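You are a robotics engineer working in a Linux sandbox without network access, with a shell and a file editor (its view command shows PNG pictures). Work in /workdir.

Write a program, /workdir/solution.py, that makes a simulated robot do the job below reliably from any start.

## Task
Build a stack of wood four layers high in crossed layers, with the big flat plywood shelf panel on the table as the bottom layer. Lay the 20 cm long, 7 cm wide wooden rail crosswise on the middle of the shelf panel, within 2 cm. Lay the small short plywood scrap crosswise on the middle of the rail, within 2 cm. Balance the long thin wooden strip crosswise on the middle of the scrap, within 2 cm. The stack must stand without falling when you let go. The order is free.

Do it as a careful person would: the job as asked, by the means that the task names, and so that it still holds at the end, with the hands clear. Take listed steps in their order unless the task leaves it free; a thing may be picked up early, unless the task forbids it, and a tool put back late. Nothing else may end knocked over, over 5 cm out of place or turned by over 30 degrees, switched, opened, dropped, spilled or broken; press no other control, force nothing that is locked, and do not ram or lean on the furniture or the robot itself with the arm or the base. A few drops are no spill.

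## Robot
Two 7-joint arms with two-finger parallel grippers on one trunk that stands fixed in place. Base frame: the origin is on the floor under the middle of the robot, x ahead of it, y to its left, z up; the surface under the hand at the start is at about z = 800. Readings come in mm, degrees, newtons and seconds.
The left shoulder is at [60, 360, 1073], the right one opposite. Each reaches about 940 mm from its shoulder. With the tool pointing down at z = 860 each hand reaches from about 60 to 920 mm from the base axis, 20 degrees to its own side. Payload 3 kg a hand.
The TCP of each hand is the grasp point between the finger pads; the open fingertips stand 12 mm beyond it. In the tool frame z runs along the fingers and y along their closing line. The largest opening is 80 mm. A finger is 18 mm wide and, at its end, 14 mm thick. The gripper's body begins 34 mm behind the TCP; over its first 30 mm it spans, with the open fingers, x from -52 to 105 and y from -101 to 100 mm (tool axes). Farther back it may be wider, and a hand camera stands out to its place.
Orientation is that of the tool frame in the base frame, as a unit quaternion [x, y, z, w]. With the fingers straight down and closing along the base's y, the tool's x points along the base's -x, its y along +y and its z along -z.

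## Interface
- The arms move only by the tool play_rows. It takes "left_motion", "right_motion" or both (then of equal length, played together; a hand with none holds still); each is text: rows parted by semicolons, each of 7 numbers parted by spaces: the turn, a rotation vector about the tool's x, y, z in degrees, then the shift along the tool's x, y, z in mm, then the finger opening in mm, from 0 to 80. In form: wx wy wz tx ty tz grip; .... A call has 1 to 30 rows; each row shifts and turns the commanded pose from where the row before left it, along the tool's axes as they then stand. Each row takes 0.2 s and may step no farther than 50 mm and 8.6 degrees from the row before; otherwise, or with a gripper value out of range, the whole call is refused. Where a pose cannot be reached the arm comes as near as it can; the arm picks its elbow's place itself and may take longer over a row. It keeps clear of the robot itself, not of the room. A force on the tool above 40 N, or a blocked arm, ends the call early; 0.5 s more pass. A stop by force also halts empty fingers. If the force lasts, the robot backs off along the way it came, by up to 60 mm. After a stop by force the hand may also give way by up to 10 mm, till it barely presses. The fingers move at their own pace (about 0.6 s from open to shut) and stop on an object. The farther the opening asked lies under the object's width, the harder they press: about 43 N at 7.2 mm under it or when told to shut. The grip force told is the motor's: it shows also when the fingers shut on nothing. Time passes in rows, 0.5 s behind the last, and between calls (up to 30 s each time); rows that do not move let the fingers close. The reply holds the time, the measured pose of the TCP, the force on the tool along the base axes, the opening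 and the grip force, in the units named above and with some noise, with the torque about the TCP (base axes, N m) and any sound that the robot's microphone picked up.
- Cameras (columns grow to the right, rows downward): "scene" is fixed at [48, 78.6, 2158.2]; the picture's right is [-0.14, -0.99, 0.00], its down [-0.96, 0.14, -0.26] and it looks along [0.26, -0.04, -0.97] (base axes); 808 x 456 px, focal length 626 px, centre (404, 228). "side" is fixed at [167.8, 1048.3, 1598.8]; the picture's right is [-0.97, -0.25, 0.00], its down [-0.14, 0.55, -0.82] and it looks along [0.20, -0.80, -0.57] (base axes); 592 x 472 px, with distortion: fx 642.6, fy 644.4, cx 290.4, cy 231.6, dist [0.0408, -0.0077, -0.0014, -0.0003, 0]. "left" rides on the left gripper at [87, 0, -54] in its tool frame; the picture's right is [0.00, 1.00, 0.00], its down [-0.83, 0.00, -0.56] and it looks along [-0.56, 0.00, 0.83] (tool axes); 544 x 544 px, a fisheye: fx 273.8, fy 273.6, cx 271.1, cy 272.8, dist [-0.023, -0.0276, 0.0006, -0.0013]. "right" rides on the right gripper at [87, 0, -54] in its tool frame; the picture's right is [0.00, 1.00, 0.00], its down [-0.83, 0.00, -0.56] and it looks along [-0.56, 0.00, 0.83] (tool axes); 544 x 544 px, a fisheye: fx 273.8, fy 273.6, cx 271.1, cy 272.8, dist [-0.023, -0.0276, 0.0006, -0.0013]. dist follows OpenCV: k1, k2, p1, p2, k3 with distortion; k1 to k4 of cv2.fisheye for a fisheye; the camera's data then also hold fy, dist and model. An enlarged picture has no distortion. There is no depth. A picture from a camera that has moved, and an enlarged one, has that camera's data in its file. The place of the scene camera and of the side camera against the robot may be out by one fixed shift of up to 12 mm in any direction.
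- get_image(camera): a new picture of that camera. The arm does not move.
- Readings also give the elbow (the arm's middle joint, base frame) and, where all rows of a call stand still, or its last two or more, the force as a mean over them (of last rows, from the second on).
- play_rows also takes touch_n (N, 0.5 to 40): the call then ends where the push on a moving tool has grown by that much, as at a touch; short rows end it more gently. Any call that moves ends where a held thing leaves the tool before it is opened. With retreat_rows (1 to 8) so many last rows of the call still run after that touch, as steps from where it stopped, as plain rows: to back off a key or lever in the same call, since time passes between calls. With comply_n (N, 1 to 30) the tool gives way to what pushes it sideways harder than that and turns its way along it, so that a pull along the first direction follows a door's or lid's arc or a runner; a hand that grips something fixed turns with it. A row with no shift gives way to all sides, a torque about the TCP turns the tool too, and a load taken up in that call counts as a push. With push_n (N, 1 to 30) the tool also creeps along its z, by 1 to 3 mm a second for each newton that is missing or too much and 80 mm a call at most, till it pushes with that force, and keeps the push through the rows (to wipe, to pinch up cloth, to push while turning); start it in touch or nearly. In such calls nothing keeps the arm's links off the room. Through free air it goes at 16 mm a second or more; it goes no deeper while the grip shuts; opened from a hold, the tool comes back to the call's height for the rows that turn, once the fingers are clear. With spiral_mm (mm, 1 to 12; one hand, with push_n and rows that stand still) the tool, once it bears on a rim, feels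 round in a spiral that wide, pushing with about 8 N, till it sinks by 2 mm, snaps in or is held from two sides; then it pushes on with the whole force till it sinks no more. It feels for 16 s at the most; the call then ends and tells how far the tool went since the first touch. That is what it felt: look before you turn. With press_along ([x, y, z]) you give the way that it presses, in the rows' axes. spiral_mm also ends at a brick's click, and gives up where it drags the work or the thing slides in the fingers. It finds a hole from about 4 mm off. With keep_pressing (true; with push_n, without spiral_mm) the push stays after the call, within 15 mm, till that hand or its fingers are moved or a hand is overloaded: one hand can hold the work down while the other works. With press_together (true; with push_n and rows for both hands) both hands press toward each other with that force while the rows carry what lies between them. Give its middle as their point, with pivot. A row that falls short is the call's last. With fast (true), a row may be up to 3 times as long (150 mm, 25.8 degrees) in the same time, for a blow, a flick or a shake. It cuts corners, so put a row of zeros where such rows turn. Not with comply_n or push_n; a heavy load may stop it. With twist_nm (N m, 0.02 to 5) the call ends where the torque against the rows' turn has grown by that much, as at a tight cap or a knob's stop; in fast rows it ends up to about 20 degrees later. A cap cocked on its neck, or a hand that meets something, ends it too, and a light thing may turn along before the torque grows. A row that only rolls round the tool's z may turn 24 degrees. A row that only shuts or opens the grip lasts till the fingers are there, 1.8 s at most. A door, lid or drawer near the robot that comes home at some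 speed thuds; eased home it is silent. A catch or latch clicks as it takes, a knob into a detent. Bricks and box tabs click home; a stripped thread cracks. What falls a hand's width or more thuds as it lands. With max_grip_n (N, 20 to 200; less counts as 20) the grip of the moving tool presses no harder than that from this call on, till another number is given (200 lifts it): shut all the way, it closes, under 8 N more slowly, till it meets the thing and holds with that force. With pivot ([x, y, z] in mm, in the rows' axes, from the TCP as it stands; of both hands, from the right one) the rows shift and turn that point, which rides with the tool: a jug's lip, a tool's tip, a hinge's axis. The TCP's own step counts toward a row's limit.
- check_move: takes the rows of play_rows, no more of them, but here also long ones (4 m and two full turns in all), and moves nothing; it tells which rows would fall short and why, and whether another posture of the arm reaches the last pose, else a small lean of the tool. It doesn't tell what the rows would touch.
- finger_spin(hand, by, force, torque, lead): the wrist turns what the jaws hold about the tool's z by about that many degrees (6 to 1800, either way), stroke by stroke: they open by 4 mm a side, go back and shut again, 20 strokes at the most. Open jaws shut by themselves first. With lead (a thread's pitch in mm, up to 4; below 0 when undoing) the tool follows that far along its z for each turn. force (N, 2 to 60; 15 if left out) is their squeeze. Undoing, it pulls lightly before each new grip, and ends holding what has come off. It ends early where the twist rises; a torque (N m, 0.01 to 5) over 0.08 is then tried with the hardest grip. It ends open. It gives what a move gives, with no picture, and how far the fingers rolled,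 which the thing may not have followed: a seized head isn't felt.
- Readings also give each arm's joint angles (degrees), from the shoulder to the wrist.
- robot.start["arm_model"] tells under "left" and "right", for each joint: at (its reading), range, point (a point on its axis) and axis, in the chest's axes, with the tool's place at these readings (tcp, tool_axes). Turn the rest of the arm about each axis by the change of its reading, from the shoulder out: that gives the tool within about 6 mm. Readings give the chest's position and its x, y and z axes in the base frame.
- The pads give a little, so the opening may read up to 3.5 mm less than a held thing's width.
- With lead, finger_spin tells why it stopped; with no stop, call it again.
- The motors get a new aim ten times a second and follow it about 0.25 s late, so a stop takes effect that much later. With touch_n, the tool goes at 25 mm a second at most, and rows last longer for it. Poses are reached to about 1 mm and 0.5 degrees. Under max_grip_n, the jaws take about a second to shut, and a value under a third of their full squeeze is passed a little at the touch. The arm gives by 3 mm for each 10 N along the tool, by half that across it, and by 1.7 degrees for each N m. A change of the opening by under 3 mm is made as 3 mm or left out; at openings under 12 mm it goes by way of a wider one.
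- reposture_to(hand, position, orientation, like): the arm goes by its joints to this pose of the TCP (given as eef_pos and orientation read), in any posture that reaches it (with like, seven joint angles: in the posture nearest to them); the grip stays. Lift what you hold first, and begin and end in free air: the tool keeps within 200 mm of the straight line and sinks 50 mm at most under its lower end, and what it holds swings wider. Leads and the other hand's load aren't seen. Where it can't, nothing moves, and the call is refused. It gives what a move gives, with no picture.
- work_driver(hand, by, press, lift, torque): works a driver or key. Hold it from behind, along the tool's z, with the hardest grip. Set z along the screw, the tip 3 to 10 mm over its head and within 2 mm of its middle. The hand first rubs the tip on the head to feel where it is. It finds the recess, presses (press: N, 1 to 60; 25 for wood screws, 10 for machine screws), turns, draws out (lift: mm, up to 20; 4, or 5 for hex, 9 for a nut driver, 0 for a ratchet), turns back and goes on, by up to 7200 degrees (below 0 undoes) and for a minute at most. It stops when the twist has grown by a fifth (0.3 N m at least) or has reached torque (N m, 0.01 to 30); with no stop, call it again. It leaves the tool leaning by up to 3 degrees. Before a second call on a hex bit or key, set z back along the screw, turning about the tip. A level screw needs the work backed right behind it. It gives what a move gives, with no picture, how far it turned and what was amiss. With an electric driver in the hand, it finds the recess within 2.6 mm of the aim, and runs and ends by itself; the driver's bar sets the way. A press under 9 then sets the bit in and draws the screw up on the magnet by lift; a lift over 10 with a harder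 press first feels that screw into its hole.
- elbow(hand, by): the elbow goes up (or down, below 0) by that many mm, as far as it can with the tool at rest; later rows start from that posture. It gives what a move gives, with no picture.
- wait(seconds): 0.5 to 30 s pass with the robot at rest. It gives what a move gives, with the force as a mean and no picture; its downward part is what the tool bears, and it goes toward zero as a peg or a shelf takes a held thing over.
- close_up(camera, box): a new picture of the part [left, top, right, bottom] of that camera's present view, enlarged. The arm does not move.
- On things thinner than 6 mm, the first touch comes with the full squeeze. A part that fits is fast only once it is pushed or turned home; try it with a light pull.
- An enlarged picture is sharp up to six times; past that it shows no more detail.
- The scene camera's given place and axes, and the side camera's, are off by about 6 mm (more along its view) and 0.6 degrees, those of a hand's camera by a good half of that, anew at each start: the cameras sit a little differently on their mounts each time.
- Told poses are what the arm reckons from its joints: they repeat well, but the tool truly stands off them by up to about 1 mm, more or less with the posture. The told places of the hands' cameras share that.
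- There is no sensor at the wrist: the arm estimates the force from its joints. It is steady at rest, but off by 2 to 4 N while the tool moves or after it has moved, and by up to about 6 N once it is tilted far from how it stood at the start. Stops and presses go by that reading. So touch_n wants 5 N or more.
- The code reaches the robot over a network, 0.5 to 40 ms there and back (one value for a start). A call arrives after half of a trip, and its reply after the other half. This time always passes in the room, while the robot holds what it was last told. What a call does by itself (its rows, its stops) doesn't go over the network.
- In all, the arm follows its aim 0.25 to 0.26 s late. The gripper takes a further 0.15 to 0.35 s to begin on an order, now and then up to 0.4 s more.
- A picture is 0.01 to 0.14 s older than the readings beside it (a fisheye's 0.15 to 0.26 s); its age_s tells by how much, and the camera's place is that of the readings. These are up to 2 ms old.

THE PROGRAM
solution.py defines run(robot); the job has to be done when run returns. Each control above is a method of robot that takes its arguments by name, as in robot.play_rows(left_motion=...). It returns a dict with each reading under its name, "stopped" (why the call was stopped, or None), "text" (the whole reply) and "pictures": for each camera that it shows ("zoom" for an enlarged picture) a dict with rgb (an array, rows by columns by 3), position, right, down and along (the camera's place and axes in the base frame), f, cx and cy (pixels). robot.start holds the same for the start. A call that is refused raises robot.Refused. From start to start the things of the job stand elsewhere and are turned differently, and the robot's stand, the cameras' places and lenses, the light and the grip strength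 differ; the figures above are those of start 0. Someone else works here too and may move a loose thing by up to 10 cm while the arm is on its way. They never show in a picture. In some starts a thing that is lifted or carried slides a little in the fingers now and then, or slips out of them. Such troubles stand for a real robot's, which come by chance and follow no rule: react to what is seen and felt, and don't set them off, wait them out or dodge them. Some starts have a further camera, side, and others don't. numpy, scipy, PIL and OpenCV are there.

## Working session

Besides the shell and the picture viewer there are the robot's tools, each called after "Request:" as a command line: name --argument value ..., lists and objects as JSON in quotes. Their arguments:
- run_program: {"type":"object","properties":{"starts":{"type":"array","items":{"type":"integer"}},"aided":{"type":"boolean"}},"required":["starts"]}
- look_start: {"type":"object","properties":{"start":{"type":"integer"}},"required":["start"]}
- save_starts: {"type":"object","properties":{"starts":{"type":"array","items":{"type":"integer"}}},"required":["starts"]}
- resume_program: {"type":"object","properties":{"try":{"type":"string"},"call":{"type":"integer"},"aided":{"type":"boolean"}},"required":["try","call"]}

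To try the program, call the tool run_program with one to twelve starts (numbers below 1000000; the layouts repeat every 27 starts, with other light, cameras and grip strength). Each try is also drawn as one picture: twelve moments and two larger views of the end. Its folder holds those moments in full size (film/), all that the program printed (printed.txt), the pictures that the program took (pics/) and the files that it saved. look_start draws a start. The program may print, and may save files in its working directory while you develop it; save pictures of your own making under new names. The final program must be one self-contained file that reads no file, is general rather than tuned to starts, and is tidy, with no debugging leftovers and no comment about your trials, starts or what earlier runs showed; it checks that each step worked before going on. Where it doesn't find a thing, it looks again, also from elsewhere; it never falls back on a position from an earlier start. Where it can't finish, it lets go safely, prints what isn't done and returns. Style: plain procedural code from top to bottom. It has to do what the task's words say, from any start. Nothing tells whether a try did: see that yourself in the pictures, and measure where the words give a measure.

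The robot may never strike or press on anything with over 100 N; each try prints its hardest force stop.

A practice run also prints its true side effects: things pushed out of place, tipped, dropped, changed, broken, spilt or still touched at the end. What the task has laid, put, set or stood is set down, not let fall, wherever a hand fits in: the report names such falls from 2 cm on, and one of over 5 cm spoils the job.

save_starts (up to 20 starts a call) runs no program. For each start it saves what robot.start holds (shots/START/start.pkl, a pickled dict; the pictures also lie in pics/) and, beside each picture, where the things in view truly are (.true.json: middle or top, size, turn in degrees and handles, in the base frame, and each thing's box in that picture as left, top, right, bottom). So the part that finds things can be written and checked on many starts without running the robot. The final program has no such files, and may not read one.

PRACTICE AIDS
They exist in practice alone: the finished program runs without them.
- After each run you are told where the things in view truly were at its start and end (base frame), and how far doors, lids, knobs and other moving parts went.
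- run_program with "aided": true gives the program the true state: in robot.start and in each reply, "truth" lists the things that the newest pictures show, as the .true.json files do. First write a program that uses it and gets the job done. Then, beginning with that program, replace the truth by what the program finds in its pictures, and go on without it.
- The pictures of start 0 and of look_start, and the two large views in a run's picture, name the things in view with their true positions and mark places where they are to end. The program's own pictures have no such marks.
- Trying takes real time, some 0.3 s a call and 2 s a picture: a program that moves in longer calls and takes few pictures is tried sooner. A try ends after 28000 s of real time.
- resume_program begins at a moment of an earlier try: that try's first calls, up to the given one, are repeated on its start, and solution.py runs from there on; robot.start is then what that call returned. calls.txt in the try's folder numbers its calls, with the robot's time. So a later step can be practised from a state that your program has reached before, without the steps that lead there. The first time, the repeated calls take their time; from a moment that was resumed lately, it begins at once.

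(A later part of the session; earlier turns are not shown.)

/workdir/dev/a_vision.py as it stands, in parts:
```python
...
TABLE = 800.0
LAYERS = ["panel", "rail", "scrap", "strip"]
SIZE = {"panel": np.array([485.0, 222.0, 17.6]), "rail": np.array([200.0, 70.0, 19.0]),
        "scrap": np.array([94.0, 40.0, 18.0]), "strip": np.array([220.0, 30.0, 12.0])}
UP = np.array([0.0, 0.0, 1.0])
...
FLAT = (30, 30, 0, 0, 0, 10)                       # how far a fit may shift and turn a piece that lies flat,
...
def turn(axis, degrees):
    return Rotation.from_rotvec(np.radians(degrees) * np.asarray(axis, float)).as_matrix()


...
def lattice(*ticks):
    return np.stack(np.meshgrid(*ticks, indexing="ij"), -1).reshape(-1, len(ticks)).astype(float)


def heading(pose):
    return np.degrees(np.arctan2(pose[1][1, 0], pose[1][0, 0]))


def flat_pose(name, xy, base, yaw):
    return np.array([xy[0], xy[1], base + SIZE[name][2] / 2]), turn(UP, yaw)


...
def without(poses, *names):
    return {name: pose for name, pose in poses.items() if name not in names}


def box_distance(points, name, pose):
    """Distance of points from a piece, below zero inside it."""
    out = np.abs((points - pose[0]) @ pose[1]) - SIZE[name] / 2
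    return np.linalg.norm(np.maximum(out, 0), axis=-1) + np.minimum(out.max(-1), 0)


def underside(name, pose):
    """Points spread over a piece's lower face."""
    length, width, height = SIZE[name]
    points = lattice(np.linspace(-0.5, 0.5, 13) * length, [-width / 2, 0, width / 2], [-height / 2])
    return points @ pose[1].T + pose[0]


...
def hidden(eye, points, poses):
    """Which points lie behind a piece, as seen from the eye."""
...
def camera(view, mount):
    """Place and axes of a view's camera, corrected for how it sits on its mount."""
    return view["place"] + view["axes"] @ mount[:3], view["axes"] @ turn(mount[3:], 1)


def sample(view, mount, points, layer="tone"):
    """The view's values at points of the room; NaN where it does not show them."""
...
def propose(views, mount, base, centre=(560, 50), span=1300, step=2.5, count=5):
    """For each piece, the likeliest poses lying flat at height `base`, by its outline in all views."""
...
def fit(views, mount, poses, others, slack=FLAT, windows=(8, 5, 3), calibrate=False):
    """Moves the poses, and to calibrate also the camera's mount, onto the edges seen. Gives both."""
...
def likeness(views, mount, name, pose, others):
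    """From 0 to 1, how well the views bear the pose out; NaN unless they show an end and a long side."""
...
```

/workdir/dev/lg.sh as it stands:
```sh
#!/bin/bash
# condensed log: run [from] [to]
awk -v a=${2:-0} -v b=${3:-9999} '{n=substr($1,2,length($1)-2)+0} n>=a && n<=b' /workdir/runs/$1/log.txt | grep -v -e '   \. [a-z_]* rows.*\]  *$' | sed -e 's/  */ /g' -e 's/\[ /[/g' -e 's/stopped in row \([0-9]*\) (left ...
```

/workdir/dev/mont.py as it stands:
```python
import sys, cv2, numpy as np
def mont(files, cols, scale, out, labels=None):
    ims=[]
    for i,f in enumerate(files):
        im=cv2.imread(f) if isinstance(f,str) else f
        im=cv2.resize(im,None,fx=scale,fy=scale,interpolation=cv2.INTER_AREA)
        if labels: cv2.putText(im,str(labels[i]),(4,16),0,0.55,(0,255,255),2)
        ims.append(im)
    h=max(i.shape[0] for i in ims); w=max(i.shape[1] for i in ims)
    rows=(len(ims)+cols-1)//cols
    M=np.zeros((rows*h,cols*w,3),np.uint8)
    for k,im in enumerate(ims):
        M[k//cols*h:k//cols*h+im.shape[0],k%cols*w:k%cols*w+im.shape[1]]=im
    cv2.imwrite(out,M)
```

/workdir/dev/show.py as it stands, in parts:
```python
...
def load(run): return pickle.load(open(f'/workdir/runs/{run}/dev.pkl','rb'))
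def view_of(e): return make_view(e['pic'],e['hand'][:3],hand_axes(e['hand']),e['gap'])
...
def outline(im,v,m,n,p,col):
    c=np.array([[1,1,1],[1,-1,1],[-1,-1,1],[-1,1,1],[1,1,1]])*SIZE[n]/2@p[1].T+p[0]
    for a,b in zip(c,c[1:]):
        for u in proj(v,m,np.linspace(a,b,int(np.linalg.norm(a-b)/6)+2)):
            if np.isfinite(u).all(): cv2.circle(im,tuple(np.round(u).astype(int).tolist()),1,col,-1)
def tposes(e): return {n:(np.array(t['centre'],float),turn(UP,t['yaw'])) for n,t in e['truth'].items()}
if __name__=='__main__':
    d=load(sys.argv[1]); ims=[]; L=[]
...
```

```bash
cd /workdir; for s in 25 26; do echo "== $s"; dev/lg.sh 009_start$s 26 999 200 | grep -v -e candidates -e 'inspect True' -e 'carry True' -e 'rows 30 touch'; done; echo == 21; awk '{n=substr($1,2,length($1)-2)+0} n>=46 && n<=68' runs/009_start21/log.txt | sed -e 's/  */ /g' | cut -c1-170
```

```text
== 25
[26] confirm panel 0.86 [358.6 -168.7 808.8] err(-1.4 1.3 -0.2 0.0) | rail 0.84 [483.6 298.3 809.5] err(-1.4 0.3 0.5 -0.2) | scrap 0.45 [526.6 26.2 845.6] err(-191.4 -335.8 36.6 87.8) | strip 0.61 [33
[26] survey True mount [-1.02, 1.84, -2.18, -0.35, 0.04, -0.06] panel [359.9 -169.4 808.8] 90 err(-0.1 0.6 -0.2 0.0) | rail [483.8 298.1 809.5] -0 err(-1.2 0.1 0.5 -0.2) | scrap [-84.9 -35.2 845.6] 88
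[26] plan_step rail cost 0.50 strain 0.00 [484.3 300.1 832.4 -105.2 -10. 0. ] shift [-38.8 -16.1 0. ]
[32] confirm rail 1.00 [484.7 295.5 809.5] err(-0.3 -2.5 0.5 0.1) | strip 0.70 [348.6 368.5 806. ] err(-0.4 7.5 0.0 -0.7)
[32] plan_step rail cost 0.50 strain 0.00 [485.2 297.5 832.4 -104.9 -10. 0. ] shift [-38.8 -16.1 0. ]
[35] . play_rows rows 12 touch [485.5 297.5 832.5 -104.8 -9.9 0.1] F [-0.7 0.8 0.5] gap 0.0 elb 5 STOP touch 9
[38] confirm rail 0.90 [462.4 285.9 809.5] err(-0.6 -2.1 0.5 0.1)
[38] slide True
[38] plan_step rail cost 0.15 strain 0.00 [426.4 285.8 815.7 -179.9 -5. 0. ] shift None
[40] confirm rail 1.00 [460.6 286.8 809.5] err(-2.4 -1.2 0.5 -0.1) | strip 0.76 [347. 360. 806.] err(-2.0 -1.0 0.0 0.1)
[40] plan_step rail cost 0.25 strain 0.14 [424.6 286.9 815.7 -180.1 -5. 0. ] shift None
[44] take held [35.9 0.1 2.7]
[46] confirm panel 0.98 [357.9 -169.7 808.8] err(-2.1 0.3 -0.2 0.4)
[46] laying_pose held [35.9 0.1 2.7] pitch -4.7; change [-1.5 -0.1 -0.6 -0. 0.3 0. ]
[54] confirm panel 1.00 [359.4 -168.8 808.8] err(-0.6 1.2 -0.2 -0.1) | rail 0.97 [359.4 -168.5 827.1] err(-0.6 0.5 0.1 0.3)
[54] plan_step scrap cost 0.05 strain 0.00 [-84.9 -35.2 851.6 -92.3 0. 0. ] shift None
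[69] confirm panel 1.00 [360.8 -169.6 808.8] err(0.8 0.4 -0.2 -0.0) | rail 1.00 [360.4 -169.5 827.1] err(0.4 -0.5 0.1 0.5) | scrap nan [-84.9 -35.2 845.6] err(-802.9 -397.2 36.6 87.7) | strip 0.92 [34
[81] confirm panel 0.81 [359.4 -169.7 808.8] err(-0.6 0.3 -0.2 -0.1) | rail 0.79 [359.1 -169.6 827.1] err(-0.9 -0.6 0.1 0.4) | strip 0.85 [348.1 361.6 806. ] err(-0.9 0.6 0.0 -0.0) | scrap 0.43 [775. 
[81] survey True mount [-0.7, 1.71, -2.7, -0.32, 0.03, 0.03] panel [359.1 -169. 808.8] 90 err(-0.9 1.0 -0.2 -0.0) | rail [358.9 -168.8 827.1] -180 err(-1.1 0.2 0.1 0.4) | strip [348.1 361.7 806. ] -0 
[81] plan_step scrap cost 1.14 strain 0.50 [716.4 367.5 835. 74.9 24. -12. ] shift [-105. 0. 0.]
[86] confirm scrap 1.00 [716.4 361.9 809. ] err(-1.6 -0.1 0.0 -0.4)
[86] plan_step scrap cost 1.09 strain 0.51 [715.2 367.2 835. 74.6 24. -12. ] shift [-105. 0. 0.]
[89] . play_rows rows 12 touch [714.8 366.5 834.7 74.5 24. -12.1] F [0. 0.8 1.8] gap 0.0 elb 14 STOP touch 8
[92] confirm scrap 1.00 [611.6 362. 809. ] err(-1.4 -0.0 0.0 0.0)
[92] slide True
[92] plan_step scrap cost 0.13 strain 0.01 [599.6 362. 815.7 0. -5. -0. ] shift None
[97] confirm scrap 1.00 [613.5 362.6 809. ] err(0.5 0.6 0.0 0.4)
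[97] plan_step scrap cost 0.11 strain 0.03 [601.5 362.5 815.7 0.4 -5. 0. ] shift None
[101] take held [-10.9 0.4 7.3]
[104] confirm rail 1.00 [360. -170.8 827.1] err(0.0 -1.8 0.1 0.5)
[104] laying_pose held [-10.9 0.4 7.3] pitch 5.3; change [0.8 -2.4 -0.4 0.1 -0.3 0.3]
[112] confirm panel 0.94 [359. -168.3 808.8] err(-1.0 1.7 -0.2 -0.2) | rail 0.97 [359.1 -167.9 827.1] err(-0.9 1.1 0.1 0.2) | scrap 1.00 [359.6 -169.2 845.6] err(-0.4 1.8 0.6 0.2)
[112] plan_step strip cost 0.09 strain 0.00 [348.1 361.7 817. -0.1 16. -0. ] shift None
[114] confirm strip 1.00 [348.8 362.3 806. ] err(-0.2 1.3 0.0 -0.2)
[114] plan_step strip cost 0.09 strain 0.00 [348.8 362.3 817. -0.2 16. -0. ] shift None
[118] take held [-3. -0.2 10.2]
[121] confirm scrap 1.00 [360.3 -169.1 845.6] err(0.3 1.9 0.6 0.5)
[121] laying_pose held [-3.4 1. 9.6] pitch -15.3; change [-0. -0.9 -0.9 0.5 -0.7 -0.4]
[129] confirm panel 1.00 [359.6 -169. 808.8] err(-0.4 1.0 -0.2 -0.1) | rail 1.00 [359.7 -168.8 827.1] err(-0.3 0.2 0.1 0.3) | scrap 1.00 [360.2 -169.7 845.6] err(0.2 1.3 0.6 0.1) | strip 0.98 [360.6 -
== 26
[28] confirm panel 0.83 [338.7 -169.8 808.8] err(5.7 1.2 -0.2 0.6) | rail 0.81 [336. 201.7 809.5] err(4.0 -0.3 0.5 0.2) | scrap 0.74 [427.6 365.2 809. ] err(2.6 -0.8 0.0 -0.0) | strip 0.81 [440. 290.1
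[28] survey True mount [0.12, -1.72, 1.98, 0.15, -0.2, -0.02] panel [334.5 -169.4 808.8] 94 err(1.5 1.6 -0.2 0.3) | rail [332.9 202. 809.5] 0 err(0.9 0.0 0.5 0.1) | scrap [425.2 365.3 809. ] -0 err(0.
[28] plan_step rail cost 0.07 strain 0.00 [332.9 202. 816.1 0.1 8. -0. ] shift None
[30] confirm rail 0.75 [327.6 205.8 809.5] err(-15.4 64.8 0.5 -7.5) | strip 1.00 [437.7 289.1 806. ] err(0.7 -0.9 0.0 -0.2)
[30] plan_step rail cost 0.04 strain 0.01 [327.6 205.8 816.1 -0.5 8. 0. ] shift None
[32] . play_rows rows 18 touch [327. 206.2 832.3 -0.6 8.1 -0.2] F [-0.9 0.2 1.4] gap 79.9 elb 9 STOP touch 12
[34] take FAILED
[34] carry False
[46] confirm panel 0.99 [334.5 -169.1 808.8] err(1.5 1.9 -0.2 0.4) | rail 0.46 [327.6 205.8 809.5] err(-15.4 64.8 0.5 -7.5) | scrap 0.81 [425.6 365.2 809. ] err(0.6 -0.8 0.0 -0.3) | strip 0.91 [437.5 
[58] confirm panel 0.80 [336.5 -169.2 808.8] err(3.5 1.8 -0.2 0.6) | scrap 0.70 [428. 364.3 809. ] err(3.0 -1.7 0.0 -0.4) | strip 0.75 [439.7 289.2 806. ] err(2.7 -0.8 0.0 -0.3) | rail 0.88 [345.9 140
[58] survey True mount [0.06, -2.51, 1.48, 0.06, -0.21, 0.01] panel [333.9 -168.7 808.8] 94 err(0.9 2.3 -0.2 0.3) | strip [437.2 290.2 806. ] -0 err(0.2 0.2 0.0 -0.1) | rail [343.4 141. 809.5] 7 err(0
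[58] plan_step rail cost 0.07 strain 0.00 [343.4 141. 816.1 7.1 8. 0. ] shift None
[60] confirm rail 1.00 [344.5 142.3 809.5] err(1.5 1.3 0.5 -0.1)
[60] plan_step rail cost 0.02 strain 0.00 [344.5 142.3 816.1 6.9 8. 0. ] shift None
[64] take held [-1.2 -0.5 6. ]
[66] confirm panel 1.00 [334.5 -166. 808.8] err(1.5 5.0 -0.2 0.9)
[66] laying_pose held [-1.1 -0.2 7.8] pitch -9.1; change [0.7 2.9 1.3 1. 1.1 0. ]
[75] confirm panel 0.47 [334.5 -166. 808.8] err(1.5 5.0 -0.2 0.9) | rail 0.95 [333.5 -164.6 827.1] err(0.5 1.4 0.1 0.3)
[75] inspect False
[75] carry False
[87] confirm panel 0.90 [334. -169.3 808.8] err(1.0 1.7 -0.2 0.3) | strip 0.93 [437.2 290.1 806. ] err(0.2 0.1 0.0 -0.1) | rail 0.94 [333.6 -165. 827.1] err(0.6 1.0 0.1 0.4) | scrap 0.70 [425.4 365.8 
[100] confirm panel 0.83 [336. -170.6 808.8] err(3.0 0.4 -0.2 0.5) | strip 0.78 [439.2 288.6 806. ] err(2.2 -1.4 0.0 -0.1) | rail 0.80 [335.8 -166.2 827.1] err(2.8 -0.2 0.1 0.6) | scrap 0.79 [425.5 36
[100] survey True mount [0.62, -3.2, 0.42, -0.04, -0.31, 0.04] panel [333.3 -169.5 808.8] 94 err(0.3 1.5 -0.2 0.2) | strip [436.9 290.1 806. ] -0 err(-0.1 0.1 0.0 -0.1) | rail [332.7 -165.2 827.1] -17
[100] plan_step scrap cost 0.10 strain 0.00 [425.7 363.9 823.4 -179.3 -7.2 -7.8] shift None
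[102] confirm scrap 1.00 [423.8 366.5 808.6] err(-1.2 0.5 -0.4 -0.4) | strip nan [436.9 290.1 806. ] err(-0.1 0.1 0.0 -0.1)
[102] plan_step scrap cost 0.06 strain 0.01 [423.8 366.3 815.3 -180.2 -4.8 -2.1] shift None
[106] take held [0.9 -0.4 6.6]
[108] confirm rail 0.78 [332.7 -166.7 827.1] err(-0.3 -0.7 0.1 0.7)
[108] laying_pose held [0.9 -0.4 6.6] pitch -4.6; change [0.5 -1.9 -0.1 0.4 0.4 0. ]
[117] confirm panel 0.82 [333.4 -169.3 808.8] err(0.4 1.7 -0.2 0.1) | rail 0.97 [333.2 -165.3 827.1] err(0.2 0.7 0.1 0.1) | scrap 0.99 [333.7 -164.6 845.6] err(0.7 1.4 0.6 -0.5)
[117] plan_step strip cost 0.07 strain 0.02 [430.9 290.1 816.1 -0.1 8. -0. ] shift None
[119] confirm strip 1.00 [438.1 290.9 806. ] err(1.1 0.9 0.0 -0.1)
[119] plan_step strip cost 0.08 strain 0.03 [432.1 290.9 816.1 -0.1 8. -0. ] shift None
[123] take held [-7.7 -0.6 8.8]
[126] confirm scrap nan [333.7 -164.6 845.6] err(0.7 1.4 0.6 -0.5)
[126] laying_pose held [-7.5 0.4 8.7] pitch -8.2; change [-0.2 -0.5 -0.4 0.4 0.2 0. ]
[134] confirm panel 0.85 [333.1 -169.3 808.8] err(0.1 1.7 -0.2 0.0) | rail 0.76 [333.2 -165.1 827.1] err(0.2 1.9 0.1 0.1) | scrap 0.97 [333.4 -164.9 845.6] err(0.4 1.1 0.6 -0.5) | strip 1.00 [332.8 -1
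== 21
[46] . play_rows rows 6 [ 386.2 8.8 1006.7 -10.6 -10.3 -18.9] F [ 0.2 0.9 -2.1] gap 0.0 elb 6 q [ 51 -13 -4 150 20 25 17] 
[47] . play_rows rows 6 [417. 102.8 961.2 3.5 -11.7 -7. ] F [ 1.1 0.4 -0.8] gap 0.0 elb 3 q [ 34 -13 2 156 -4 23 42] 
[48] . play_rows rows 9 [495.5 244.4 937.1 -39.4 -11.2 -8.8] F [-1. 0.2 -0.7] gap 0.0 elb 20 q [ 45 -7 -32 149 18 32 -43] 
[49] . play_rows rows 8 [648.2 314. 877.2 -45.6 -19.7 0.3] F [ 0.5 -0.1 -0.9] gap 0.0 elb 59 q [ 33 23 -28 125 54 28 -84] 
[50] . elbow rows 1 [648.3 313.3 878.1 -45.6 -19.7 0.3] F [-0.1 0.8 -1.3] gap 0.0 elb 27 q [ 18 21 -13 126 44 24 -79] 
[51] confirm scrap 0.81 [671.9 310.6 809. ] err(1.9 -0.4 0.0 0.2) | strip 1.00 [453.4 349.5 806. ] err(-0.6 0.5 0.0 -0.3)
[51] plan_step scrap cost 1.32 strain 0.85 [650.2 313.5 832.4 -44.8 -20. 0. ] shift [-29.7 29.7 0. ]
[52] . play_rows rows 3 [650. 313.5 876.7 -44.6 -20.2 0.2] F [2. 1.2 0.1] gap 0.0 elb 26 q [ 17 21 -12 126 45 24 -79] 
[53] . play_rows rows 10 touch [650.2 313.5 841. -45. -19.9 -0.2] F [1.5 2. 0.5] gap 0.0 elb 25 q [ 15 26 -9 124 50 22 -84] 
[54] . play_rows rows 12 touch [649.7 313.2 833.7 -45. -19.9 -0.2] F [ 1.1 1.5 -0.4] gap 0.0 elb 24 q [ 14 27 -8 124 51 21 -84] STOP stopped in row 9 (left hand): the for
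[55] . play_rows rows 12 [620.9 343.1 833.4 -45.2 -20. -0.1] F [1.9 0.2 5. ] gap 0.0 elb 21 q [ 11 23 -7 129 54 20 -91] 
[56] . play_rows rows 6 [620.5 342.8 875.6 -44.9 -20. -0.3] F [ 0.3 1.4 -0.4] gap 0.0 elb 21 q [ 13 17 -11 131 46 23 -83] 
[57] confirm scrap 0.81 [645.6 337.3 809. ] err(1.6 -0.7 0.0 -0.1)
[57] slide True
[57] plan_step scrap cost 0.32 strain 0.09 [ 621.6 337.8 816.1 -181.1 8. 0. ] shift None
[58] . play_rows rows 6 [611.5 345.1 867.7 -66.1 -21.1 -10.5] F [ 3. 0.4 -0.1] gap 51.6 elb 18 q [ 6 21 -10 123 39 46 -101] 
[59] . play_rows rows 9 [ 581.4 394.6 892.8 -106.8 -10.6 -0.3] F [ 1.6 -0.7 -1.5] gap 51.6 elb 14 q [ 5 14 -11 129 18 43 -126] 
[60] . play_rows rows 12 [ 574.9 369.3 875.7 -163.6 4.9 -2.7] F [ 0.4 0.7 -1.3] gap 51.6 elb 8 q [ 7 12 -7 137 -5 27 -159] 
[61] . play_rows rows 5 [ 620.7 338. 861.3 -180.9 7.9 -0.2] F [ 1.9 0.6 -0.5] gap 51.6 elb 5 q [ 5 19 -3 131 1 22 -179] 
[62] confirm scrap 1.00 [643.7 340.3 809. ] err(-0.3 2.3 0.0 -0.3) | strip 1.00 [452. 351.2 806. ] err(-2.0 2.2 0.0 0.1)
[62] plan_step scrap cost 0.26 strain 0.09 [ 619.7 340.9 816.1 -181.3 8. 0. ] shift None
[63] . play_rows rows 3 [ 620.9 340.3 861.3 -181.4 7.9 -0.2] F [ 0. 1. -0.8] gap 51.6 elb 5 q [ 5 19 -2 131 1 22 -180] 
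[64] . play_rows rows 18 touch [ 618.5 341.1 815.7 -181.4 8.1 0.2] F [ 0.6 -0.1 1.2] gap 51.6 elb 3 q [ 3 25 -1 130 2 16 -181] 
[65] . play_rows rows 5 [ 618.6 341.1 815.7 -181.4 8.1 0.2] F [0.7 0. 1.1] gap 39.3 elb 3 q [ 3 25 -1 130 2 16 -181] 
[66] . play_rows rows 6 [ 619. 341.5 851.6 -181.4 8.1 0.2] F [-0.3 -1.1 -2.4] gap 39.3 elb 2 q [ 3 20 -1 131 1 21 -180] 
[66] take held [23.9 0.1 10.2]
[67] . play_rows rows 30 [ 291.2 -16. 853.1 -120.1 7.9 -0.1] F [ 1. 0.5 -0.4] gap 39.3 elb 1 q [ 59 8 0 146 -14 31 -49] 
[68] . play_rows rows 24 [ 363.1 -191.7 871. -89.4 7.8 -0.1] F [-0.2 0.5 -1.5] gap 39.3 elb 3 q [ 61 32 1 103 -5 52 -24] 
```

```bash
cd /workdir/dev; python - <<'E'
from show import *
ims=[];L=[]
for run,ns in (('009_start2',[32,40,43,71]),('009_start13',[37]),('009_start2',[80])):
    d=load(run)
    for n in ns:
        e=min(d['pics'],key=lambda e:abs(e['n']-n)); v=view_of(e); im=e['pic']['rgb'][...,::-1].copy(); im[np.isnan(v['tone'])]//=2
        for k,p in e['poses'].items(): outline(im,v,e['mount'],k,p,(0,0,255))
        ims.append(im); L.append(f"{run} {e['n']}")
mont(ims,3,1,'m1.png',L)
E
```

```text
(no output)
```

View /workdir/dev/m1.png

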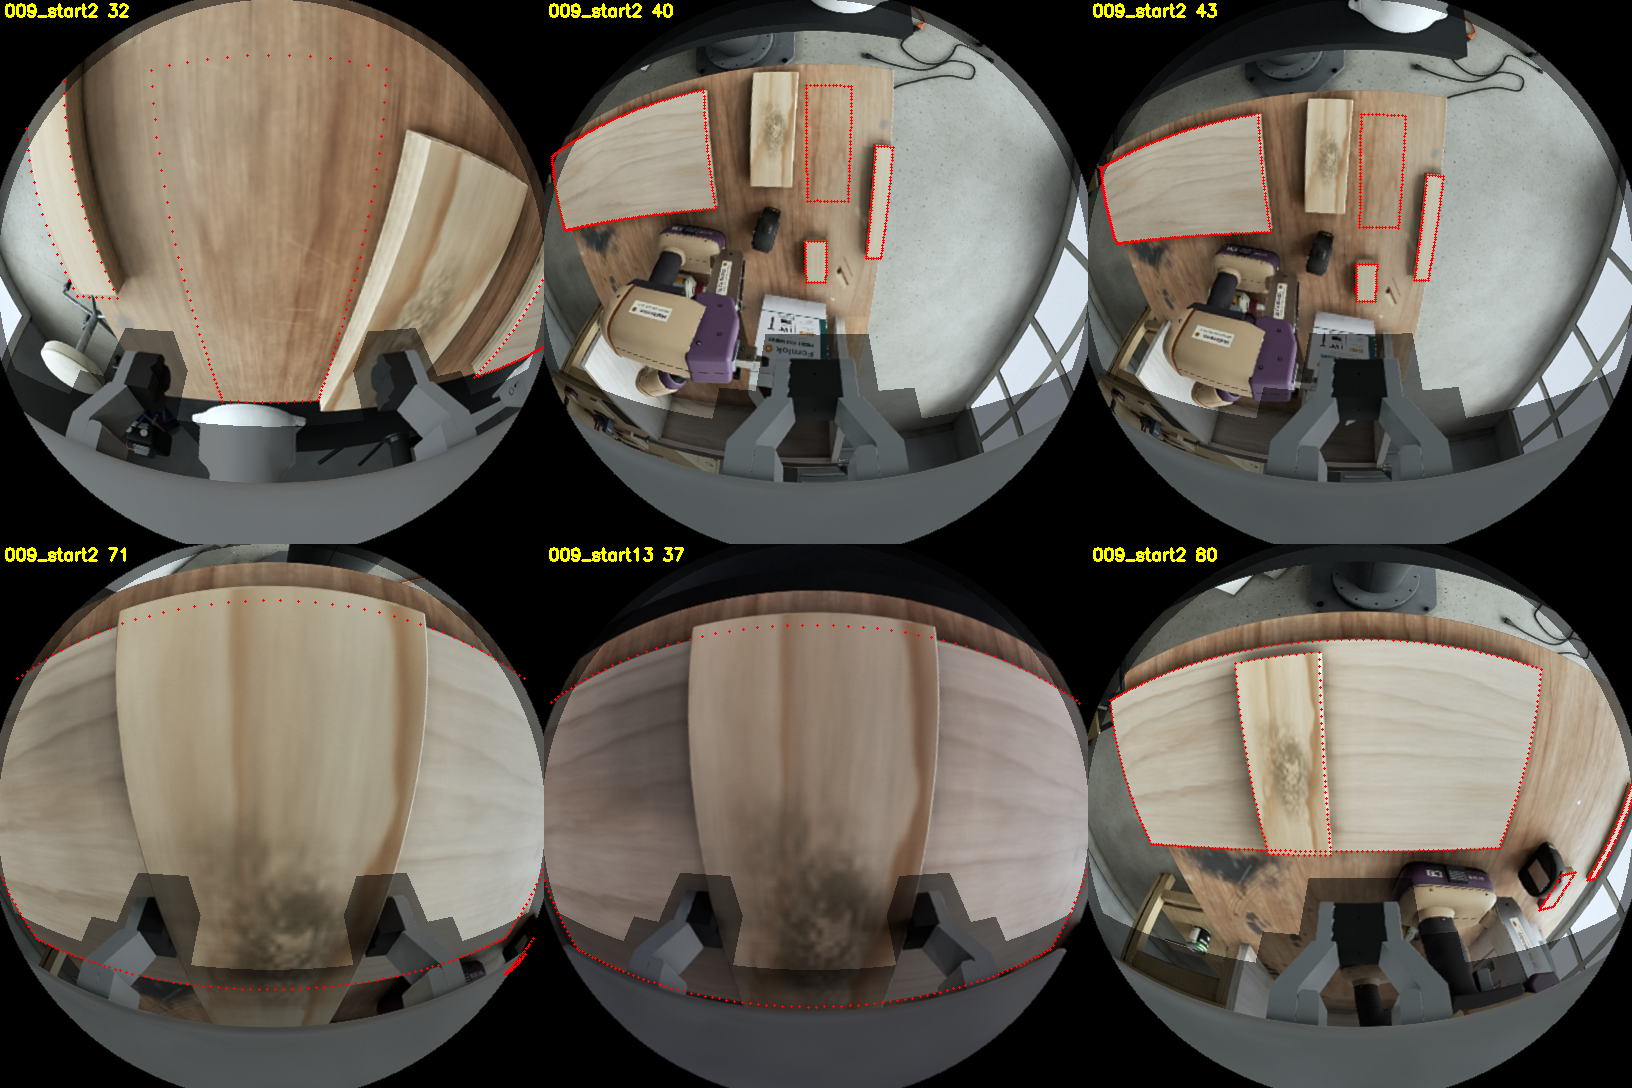

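```bash
cd /workdir/dev; cat > ds.py <<'E'
from show import *
import glob,os,re
np.set_printoptions(precision=2,suppress=True,linewidth=190)
import warnings; warnings.simplefilter('ignore')
def groups(run):
    """picture groups with kind: S survey, H hover, L lay hover, I inspect"""
    d=load(run); out=[]; P=d['pics']; i=0
    final=P[-1]['mount']
    while i<len(P):
        e=P[i]; z=e['hand'][2]
        if z>1190:
            j=i
            while j<len(P) and P[j]['hand'][2]>1190: j+=1
            out.append(('S',P[i:j])); i=j
        elif z>960 and i+1<len(P) and 960<P[i+1]['hand'][2]: out.append(('I',P[i:i+2])); i+=2
        else:
            held=[n for n,t in e['truth'].items() if np.linalg.norm(np.array(t['centre'])-e['hand'][:3])<42 and abs(e['gap']-SIZE[n][1])<4]
            e['held']=held[0] if held else None
            out.append(('L' if held else 'H',[e])); i+=1
    return out,final
RUNS=sorted(os.path.basename(os.path.dirname(f)) for f in glob.glob('/workdir/runs/*/dev.pkl'))
E
cat > t10.py <<'E'
from ds import *
def cols(v,m,pts,oth):
    c=sample(v,m,pts,'colour')[~hidden(camera(v,m)[0],pts,oth)]; c=c[np.isfinite(c[:,0])]
    return np.c_[c[:,1],c[:,0]-c[:,1],c[:,2]-c[:,1]]
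for run in RUNS:
    G,m=groups(run); R={}
    for k,es in G:
        for e in (es[::3] if k=='S' else es):
            v=view_of(e); T=tposes(e)
            for n,p in T.items():
                if n==e.get('held'): continue
                sp=lattice(np.linspace(-1,1,15),np.linspace(-1,1,5),[1])
                c=cols(v,m,(sp*(SIZE[n]/2-[7,7,0]))@p[1].T+p[0],without(T,n))
                if len(c)>20: R.setdefault((n,k),[]).append(np.median(c,0))
                if n=='rail' and p[0][2]<815 or n=='panel':
                    a=(sp[np.abs(sp[:,:2]).max(1)==1]*(SIZE[n]/2+25))@p[1].T+p[0]; a[:,2]=800
                    c=cols(v,m,a,T)
                    if len(c)>15 and n=='rail': R.setdefault(('bench',k),[]).append(np.median(c,0))
    print(run)
    for n in ('bench',*LAYERS):
        print('  %-6s'%n,' '.join('%s rg %.2f..%.2f bg %.2f..%.2f |'%(k,*np.percentile(np.array(R[n,k])[:,1],[0,100]),*np.percentile(np.array(R[n,k])[:,2],[0,100])) for k in 'SHLI' if (n,k) in R))
E
python t10.py
```

```text
008_start0
  bench  S rg 0.21..0.25 bg -0.22..-0.18 | H rg 0.20..0.26 bg -0.22..-0.18 |
  panel  S rg 0.08..0.09 bg -0.09..-0.09 | L rg 0.09..0.09 bg -0.09..-0.09 | I rg 0.09..0.09 bg -0.10..-0.09 |
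  rail   S rg 0.10..0.14 bg -0.17..-0.14 | H rg 0.10..0.13 bg -0.17..-0.14 | L rg 0.14..0.14 bg -0.18..-0.18 | I rg 0.13..0.18 bg -0.21..-0.17 |
  scrap  S rg 0.05..0.09 bg -0.15..-0.08 | H rg 0.06..0.07 bg -0.12..-0.11 | I rg 0.03..0.12 bg -0.18..-0.04 |
  strip  S rg 0.07..0.11 bg -0.15..-0.09 | H rg 0.08..0.10 bg -0.12..-0.11 | I rg 0.05..0.12 bg -0.15..-0.06 |
009_start13
  bench  S rg 0.19..0.25 bg -0.18..-0.14 | H rg 0.19..0.19 bg -0.14..-0.14 |
  panel  S rg 0.07..0.10 bg -0.05..-0.05 | H rg 0.08..0.08 bg -0.05..-0.05 | L rg 0.08..0.09 bg -0.05..-0.05 | I rg 0.08..0.08 bg -0.06..-0.05 |
  rail   S rg 0.09..0.14 bg -0.14..-0.10 | H rg 0.11..0.12 bg -0.12..-0.09 | L rg 0.13..0.13 bg -0.14..-0.14 | I rg 0.12..0.15 bg -0.16..-0.13 |
  scrap  S rg 0.05..0.09 bg -0.11..-0.06 | H rg 0.06..0.09 bg -0.11..-0.08 | I rg 0.00..0.12 bg -0.14..0.02 |
  strip  S rg 0.05..0.11 bg -0.10..-0.05 | H rg 0.05..0.10 bg -0.10..-0.06 | I rg 0.03..0.10 bg -0.10..-0.01 |
009_start2
  bench  S rg 0.14..0.21 bg -0.24..-0.17 | H rg 0.13..0.21 bg -0.24..-0.20 |
  panel  S rg 0.04..0.05 bg -0.11..-0.10 | H rg 0.05..0.05 bg -0.11..-0.11 | L rg 0.03..0.04 bg -0.09..-0.08 | I rg 0.03..0.03 bg -0.09..-0.08 |
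  rail   S rg 0.05..0.09 bg -0.19..-0.12 | H rg 0.04..0.10 bg -0.19..-0.13 | L rg 0.10..0.10 bg -0.20..-0.20 | I rg 0.06..0.13 bg -0.22..-0.15 |
  scrap  S rg 0.02..0.05 bg -0.15..-0.10 | H rg 0.02..0.05 bg -0.15..-0.12 | I rg -0.02..0.07 bg -0.18..-0.03 |
  strip  S rg 0.02..0.05 bg -0.13..-0.08 | H rg -0.00..0.02 bg -0.08..-0.04 | I rg 0.00..0.04 bg -0.12..-0.03 |
009_start21
  bench  S rg 0.25..0.31 bg -0.25..-0.22 | H rg 0.23..0.23 bg -0.23..-0.23 |
  panel  S rg 0.12..0.14 bg -0.13..-0.11 | L rg 0.12..0.12 bg -0.12..-0.11 | I rg 0.12..0.12 bg -0.11..-0.11 |
  rail   S rg 0.15..0.19 bg -0.22..-0.17 | H rg 0.14..0.14 bg -0.16..-0.16 | L rg 0.20..0.20 bg -0.22..-0.22 | I rg 0.15..0.21 bg -0.22..-0.18 |
  scrap  S rg 0.11..0.13 bg -0.17..-0.12 | H rg 0.13..0.14 bg -0.17..-0.17 | I rg 0.09..0.14 bg -0.19..-0.09 |
  strip  S rg 0.11..0.14 bg -0.17..-0.11 | H rg 0.10..0.15 bg -0.17..-0.09 | I rg 0.09..0.13 bg -0.14..-0.07 |
009_start25
  bench  S rg 0.16..0.24 bg -0.18..-0.15 | H rg 0.15..0.29 bg -0.20..-0.13 |
  panel  S rg 0.06..0.14 bg -0.09..-0.05 | L rg 0.07..0.07 bg -0.07..-0.06 | I rg 0.07..0.07 bg -0.06..-0.06 |
  rail   S rg 0.06..0.24 bg -0.15..0.31 | H rg 0.09..0.14 bg -0.16..-0.13 | L rg 0.13..0.13 bg -0.14..-0.14 | I rg 0.10..0.16 bg -0.17..-0.13 |
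  scrap  S rg 0.02..0.07 bg -0.11..0.05 | H rg 0.04..0.04 bg -0.07..-0.06 | I rg 0.01..0.10 bg -0.14..0.00 |
  strip  S rg 0.04..0.10 bg -0.12..-0.05 | H rg 0.06..0.10 bg -0.12..-0.07 | I rg 0.04..0.08 bg -0.10..-0.03 |
009_start26
  bench  S rg 0.22..0.29 bg -0.24..-0.20 | H rg 0.23..0.23 bg -0.22..-0.20 |
  panel  S rg 0.07..0.10 bg -0.10..-0.08 | L rg 0.06..0.07 bg -0.08..-0.07 | I rg 0.06..0.06 bg -0.08..-0.07 |
  rail   S rg 0.08..0.15 bg -0.19..-0.12 | H rg 0.09..0.09 bg -0.14..-0.14 | L rg 0.16..0.16 bg -0.19..-0.19 | I rg 0.09..0.16 bg -0.18..-0.13 |
  scrap  S rg 0.04..0.07 bg -0.13..-0.08 | H rg 0.00..0.07 bg -0.13..-0.02 | I rg 0.01..0.09 bg -0.15..-0.04 |
  strip  S rg 0.06..0.09 bg -0.14..-0.08 | H rg 0.05..0.09 bg -0.14..-0.08 | I rg 0.03..0.06 bg -0.10..-0.04 |
009_start3
  bench  S rg 0.28..0.33 bg -0.27..-0.23 | H rg 0.28..0.28 bg -0.24..-0.24 |
  panel  S rg 0.13..0.15 bg -0.13..-0.12 | H rg 0.15..0.15 bg -0.14..-0.13 | L rg 0.14..0.14 bg -0.14..-0.14 | I rg 0.13..0.14 bg -0.14..-0.13 |
  rail   S rg 0.16..0.21 bg -0.22..-0.19 | H rg 0.17..0.17 bg -0.20..-0.20 | L rg 0.21..0.21 bg -0.23..-0.23 | I rg 0.18..0.22 bg -0.23..-0.21 |
  scrap  S rg 0.11..0.15 bg -0.20..-0.14 | H rg 0.11..0.16 bg -0.20..-0.16 | L rg 0.17..0.17 bg -0.21..-0.21 | I rg 0.08..0.17 bg -0.23..-0.09 |
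  strip  S rg 0.13..0.18 bg -0.19..-0.15 | H rg 0.13..0.18 bg -0.20..-0.16 | I rg 0.10..0.15 bg -0.19..-0.09 |
009_start5
  bench  S rg 0.16..0.28 bg -0.25..-0.17 | H rg 0.18..0.18 bg -0.20..-0.20 |
  panel  S rg 0.10..0.13 bg -0.14..-0.10 | L rg 0.10..0.12 bg -0.12..-0.10 | I rg 0.10..0.11 bg -0.12..-0.11 |
  rail   S rg 0.10..0.17 bg -0.21..-0.13 | H rg 0.11..0.11 bg -0.15..-0.15 | L rg 0.20..0.20 bg -0.23..-0.23 | I rg 0.13..0.20 bg -0.23..-0.18 |
  scrap  S rg 0.08..0.13 bg -0.18..-0.10 | H rg 0.08..0.08 bg -0.12..-0.12 | L rg 0.15..0.15 bg -0.20..-0.20 | I rg 0.05..0.14 bg -0.20..-0.05 |
  strip  S rg 0.08..0.12 bg -0.16..-0.09 | H rg 0.07..0.09 bg -0.10..-0.08 | I rg 0.07..0.11 bg -0.14..-0.07 |
009_start6
  bench  S rg 0.18..0.25 bg -0.21..-0.17 | H rg 0.18..0.18 bg -0.18..-0.18 |
  panel  S rg 0.06..0.09 bg -0.09..-0.08 | H rg 0.07..0.07 bg -0.09..-0.09 | L rg 0.07..0.07 bg -0.08..-0.08 | I rg 0.07..0.07 bg -0.09..-0.08 |
  rail   S rg 0.08..0.13 bg -0.18..-0.13 | H rg 0.10..0.10 bg -0.14..-0.14 | L rg 0.12..0.12 bg -0.17..-0.17 | I rg 0.10..0.15 bg -0.19..-0.15 |
  scrap  S rg 0.04..0.08 bg -0.14..-0.08 | H rg 0.04..0.05 bg -0.10..-0.10 | L rg 0.10..0.10 bg -0.16..-0.16 | I rg 0.02..0.10 bg -0.17..-0.04 |
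  strip  S rg 0.05..0.10 bg -0.14..-0.08 | H rg 0.04..0.06 bg -0.09..-0.06 | I rg 0.03..0.08 bg -0.13..-0.04 |
```

```bash
cd /workdir/dev; cat > t11.py <<'E'
from ds import *
ims=[]
for run,ns in (('009_start2',[32,40]),('009_start5',[4,30]),('009_start25',[17,32]),('009_start26',[30,75])):
    d=load(run)
    for n in ns:
        e=min(d['pics'],key=lambda e:abs(e['n']-n)); c=np.log(e['pic']['rgb']+15.0).astype('f4')
        red=cv2.GaussianBlur(c@np.float32([1,-1.6,.6]),(0,0),1.2); ref={'009_start2':-0.015,'009_start5':0.04,'009_start25':0.035,'009_start26':0.025}[run]
        ims+= [e['pic']['rgb'][:420,:,::-1].copy(), cv2.applyColorMap(np.clip((red[:420]-ref+0.08)/0.22*255,0,255).astype('u1'),cv2.COLORMAP_JET)]
mont(ims,4,0.7,'m1.png')
E
python t11.py
```

```text
(no output)
```

View /workdir/dev/m1.png

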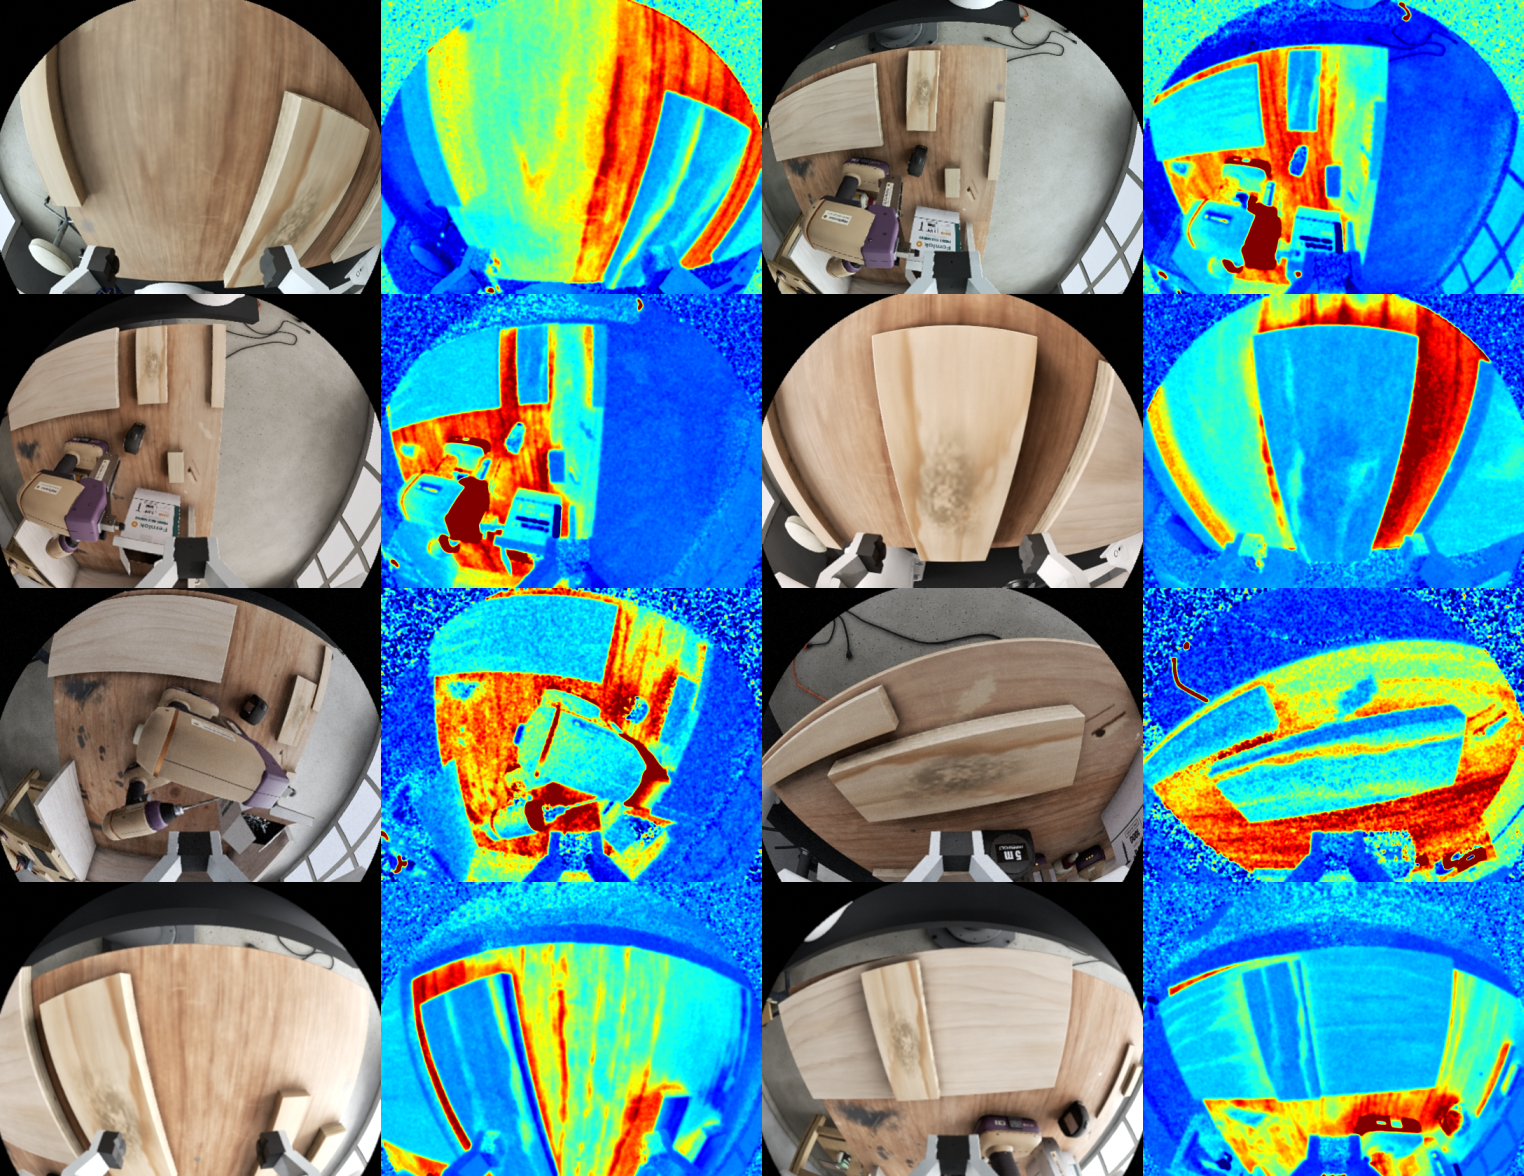

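```bash
cd /workdir/dev; cat > mkset.py <<'E'
from ds import *
import sys,time
rng=np.random.default_rng(1)
def refit(V,m,n,p,oth,w=(8,5,3)): return fit(V,m,{n:p},oth,FLAT,w)[0][n]
for run in sys.argv[1:]:
    G,m=groups(run); items=[]; t0=time.time()
    for gi,(k,es) in enumerate(G):
        if k=='S':
            if gi: continue
            subsets=[('S2',es[:6:3]),('S4',es[:12:3])]
        else: subsets=[(k,es)]
        for kk,ee in subsets:
            V=[view_of(e) for e in ee]; T=tposes(es[-1]); h=ee[0].get('held')
            for n in T:
                if n!=h:
                    lv=TABLE+np.cumsum([0]+[SIZE[x][2] for x in LAYERS[:-1]]); b=lv[np.abs(lv-(T[n][0][2]-SIZE[n][2]/2)).argmin()]
                    T[n]=flat_pose(n,T[n][0],b,heading(T[n]))
            if k=='S': names=list(T)
            elif k=='H': names=[min(LAYERS[1:],key=lambda n:box_distance(ee[0]['hand'][:3],n,T[n]))]
            elif k=='L': names=[LAYERS[LAYERS.index(h)-1]]
            else: names=[n for n in T if np.hypot(*(T[n][0]-T['panel'][0])[:2])<60]
            props={b:propose(V,m,b) for b in (800,837)} if k=='S' else {}
            for n in names:
                oth=without(T,n); p=refit(V,m,n,T[n],oth)
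                items.append((run,kk,[e['n'] for e in ee],n,p,oth,True,float(np.linalg.norm(p[0]-T[n][0]))))
                starts=[c for b in props for c in props[b][n] if b==800 or n in('scrap','strip')]
                if k!='S':
                    starts=[(T[n][0]+turn(UP,rng.uniform(0,360))[:,0]*rng.uniform(25,100),turn(UP,rng.uniform(-8,8))@T[n][1]) for _ in range(8)]
                    starts+=[(T[n][0]+T[n][1][:,a]*rng.choice([-1,1])*rng.uniform(20,70),T[n][1]) for a in (0,0,1,1)]
                for c in starts:
                    p=refit(V,m,n,c,oth,(10,6,4,3)); err=np.linalg.norm(p[0]-T[n][0])
                    pts=underside(n,p)+SIZE[n][2]/2*UP
                    if err>14 and np.linalg.norm((p[0]-T[n][0])[:2])>14 and all(box_distance(pts,*o).min()>-3 for o in oth.items()):
                        items.append((run,kk,[e['n'] for e in ee],n,p,oth,False,float(err)))
    pickle.dump((items,m),open(f'set_{run}.pkl','wb')); print(run,len(items),round(time.time()-t0))
E
export OMP_NUM_THREADS=1 OPENBLAS_NUM_THREADS=1; (python mkset.py 008_start0 009_start2 009_start3 009_start5 009_start6 & python mkset.py 009_start13 009_start21 009_start25 009_start26; wait)
cat > ev.py <<'E'
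from ds import *
def evaluate(score,thr=None,verbose=0):
    rows=[]
    for f in sorted(glob.glob('set_*.pkl')):
        items,m=pickle.load(open(f,'rb')); d=load(items[0][0]); E={e['n']:e for e in d['pics']}; cache={}
        for run,k,ns,n,p,oth,ok,err in items:
            for i in ns:
                if i not in cache: cache[i]=view_of(E[i])
            if len(cache)>8: cache={i:cache[i] for i in ns}
            rows.append((run,k,ns,n,ok,err,score([cache[i] for i in ns],m,n,p,oth,run),p))
    return rows
def report(rows,f=lambda x:x):
    for k in ('S2','S4','H','L','I'):
        for n in LAYERS:
            pos=np.sort([f(r[6]) for r in rows if r[1]==k and r[3]==n and r[4]]); neg=np.array([f(r[6]) for r in rows if r[1]==k and r[3]==n and not r[4]])
            if len(pos): print('%-3s%-6s'%(k,n),'pos(%d)'%len(pos),pos[:5],'nan',np.isnan(pos).sum(),' neg(%d)'%len(neg),np.sort(np.nan_to_num(neg))[::-1][:5],'nan',np.isnan(neg).sum())
if __name__=='__main__':
    rows=evaluate(lambda V,m,n,p,o,run:likeness(V,m,n,p,o)); report(rows)
    print([(r[0][9:],r[1],r[3],round(r[5],1)) for r in rows if r[4] and r[5]>3.5])
E
python ev.py
```

```text
009_start13 259 25
009_start21 261 26
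009_start25 306 28
009_start26 247 27
008_start0 302 27
009_start2 276 26
009_start3 310 28
009_start5 263 27
009_start6 271 26
S2 panel  pos(9) [0.88 0.95 0.96 0.99 1.  ] nan 0  neg(25) [0.63 0.57 0.46 0.45 0.45] nan 0
S2 rail   pos(9) [0.87 0.92 0.95 0.98 0.98] nan 0  neg(34) [0.73 0.73 0.64 0.62 0.59] nan 0
S2 scrap  pos(9) [0.62 0.78 0.89 0.89 0.89] nan 1  neg(81) [0.77 0.75 0.75 0.73 0.7 ] nan 0
S2 strip  pos(9) [0.66 0.68 0.85 0.92 0.95] nan 0  neg(66) [0.81 0.75 0.63 0.6  0.59] nan 0
S4 panel  pos(9) [0.88 0.88 0.93 0.93 0.97] nan 0  neg(24) [0.62 0.59 0.5  0.48 0.45] nan 0
S4 rail   pos(9) [0.84 0.9  0.93 0.96 0.97] nan 0  neg(34) [0.67 0.66 0.56 0.55 0.54] nan 0
S4 scrap  pos(9) [0.57 0.87 0.88 0.88 0.95] nan 0  neg(74) [0.64 0.61 0.61 0.61 0.61] nan 0
S4 strip  pos(9) [0.77 0.8  0.92 0.96 0.97] nan 0  neg(55) [0.7  0.59 0.58 0.55 0.54] nan 0
H  rail   pos(15) [0.62 0.62 0.62 0.83 0.92] nan 0  neg(156) [0.66 0.65 0.64 0.62 0.61] nan 3
H  scrap  pos(24) [0.81 0.81 0.95 0.96 1.  ] nan 0  neg(266) [0.8  0.79 0.71 0.67 0.63] nan 2
H  strip  pos(13) [0.96 1.   1.   1.   1.  ] nan 0  neg(156) [1.   0.71 0.56 0.55 0.51] nan 15
L  panel  pos(9) [0.25 0.57 0.58 0.58 0.67] nan 1  neg(108) [0.79 0.76 0.64 0.63 0.62] nan 13
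L  rail   pos(9) [0.5  0.72 0.75 0.78 0.87] nan 0  neg(107) [1.   0.9  0.82 0.77 0.73] nan 2
L  scrap  pos(9) [0.88 0.94 0.99 1.   1.  ] nan 2  neg(106) [0.8  0.62 0.59 0.56 0.55] nan 19
I  panel  pos(27) [0.55 0.63 0.74 0.79 0.81] nan 0  neg(324) [0.68 0.66 0.66 0.66 0.66] nan 0
I  rail   pos(27) [0.76 0.78 0.84 0.88 0.92] nan 0  neg(324) [0.68 0.63 0.62 0.62 0.62] nan 0
I  scrap  pos(18) [0.84 0.87 0.94 0.97 0.97] nan 0  neg(215) [0.65 0.6  0.58 0.58 0.57] nan 0
I  strip  pos(9) [0.98 0.98 1.   1.   1.  ] nan 0  neg(108) [0.66 0.65 0.64 0.64 0.64] nan 0
[('2', 'H', 'rail', 3.8), ('21', 'L', 'panel', 4.0), ('3', 'L', 'panel', 4.7), ('3', 'I', 'panel', 3.5), ('5', 'L', 'panel', 4.4)]
```

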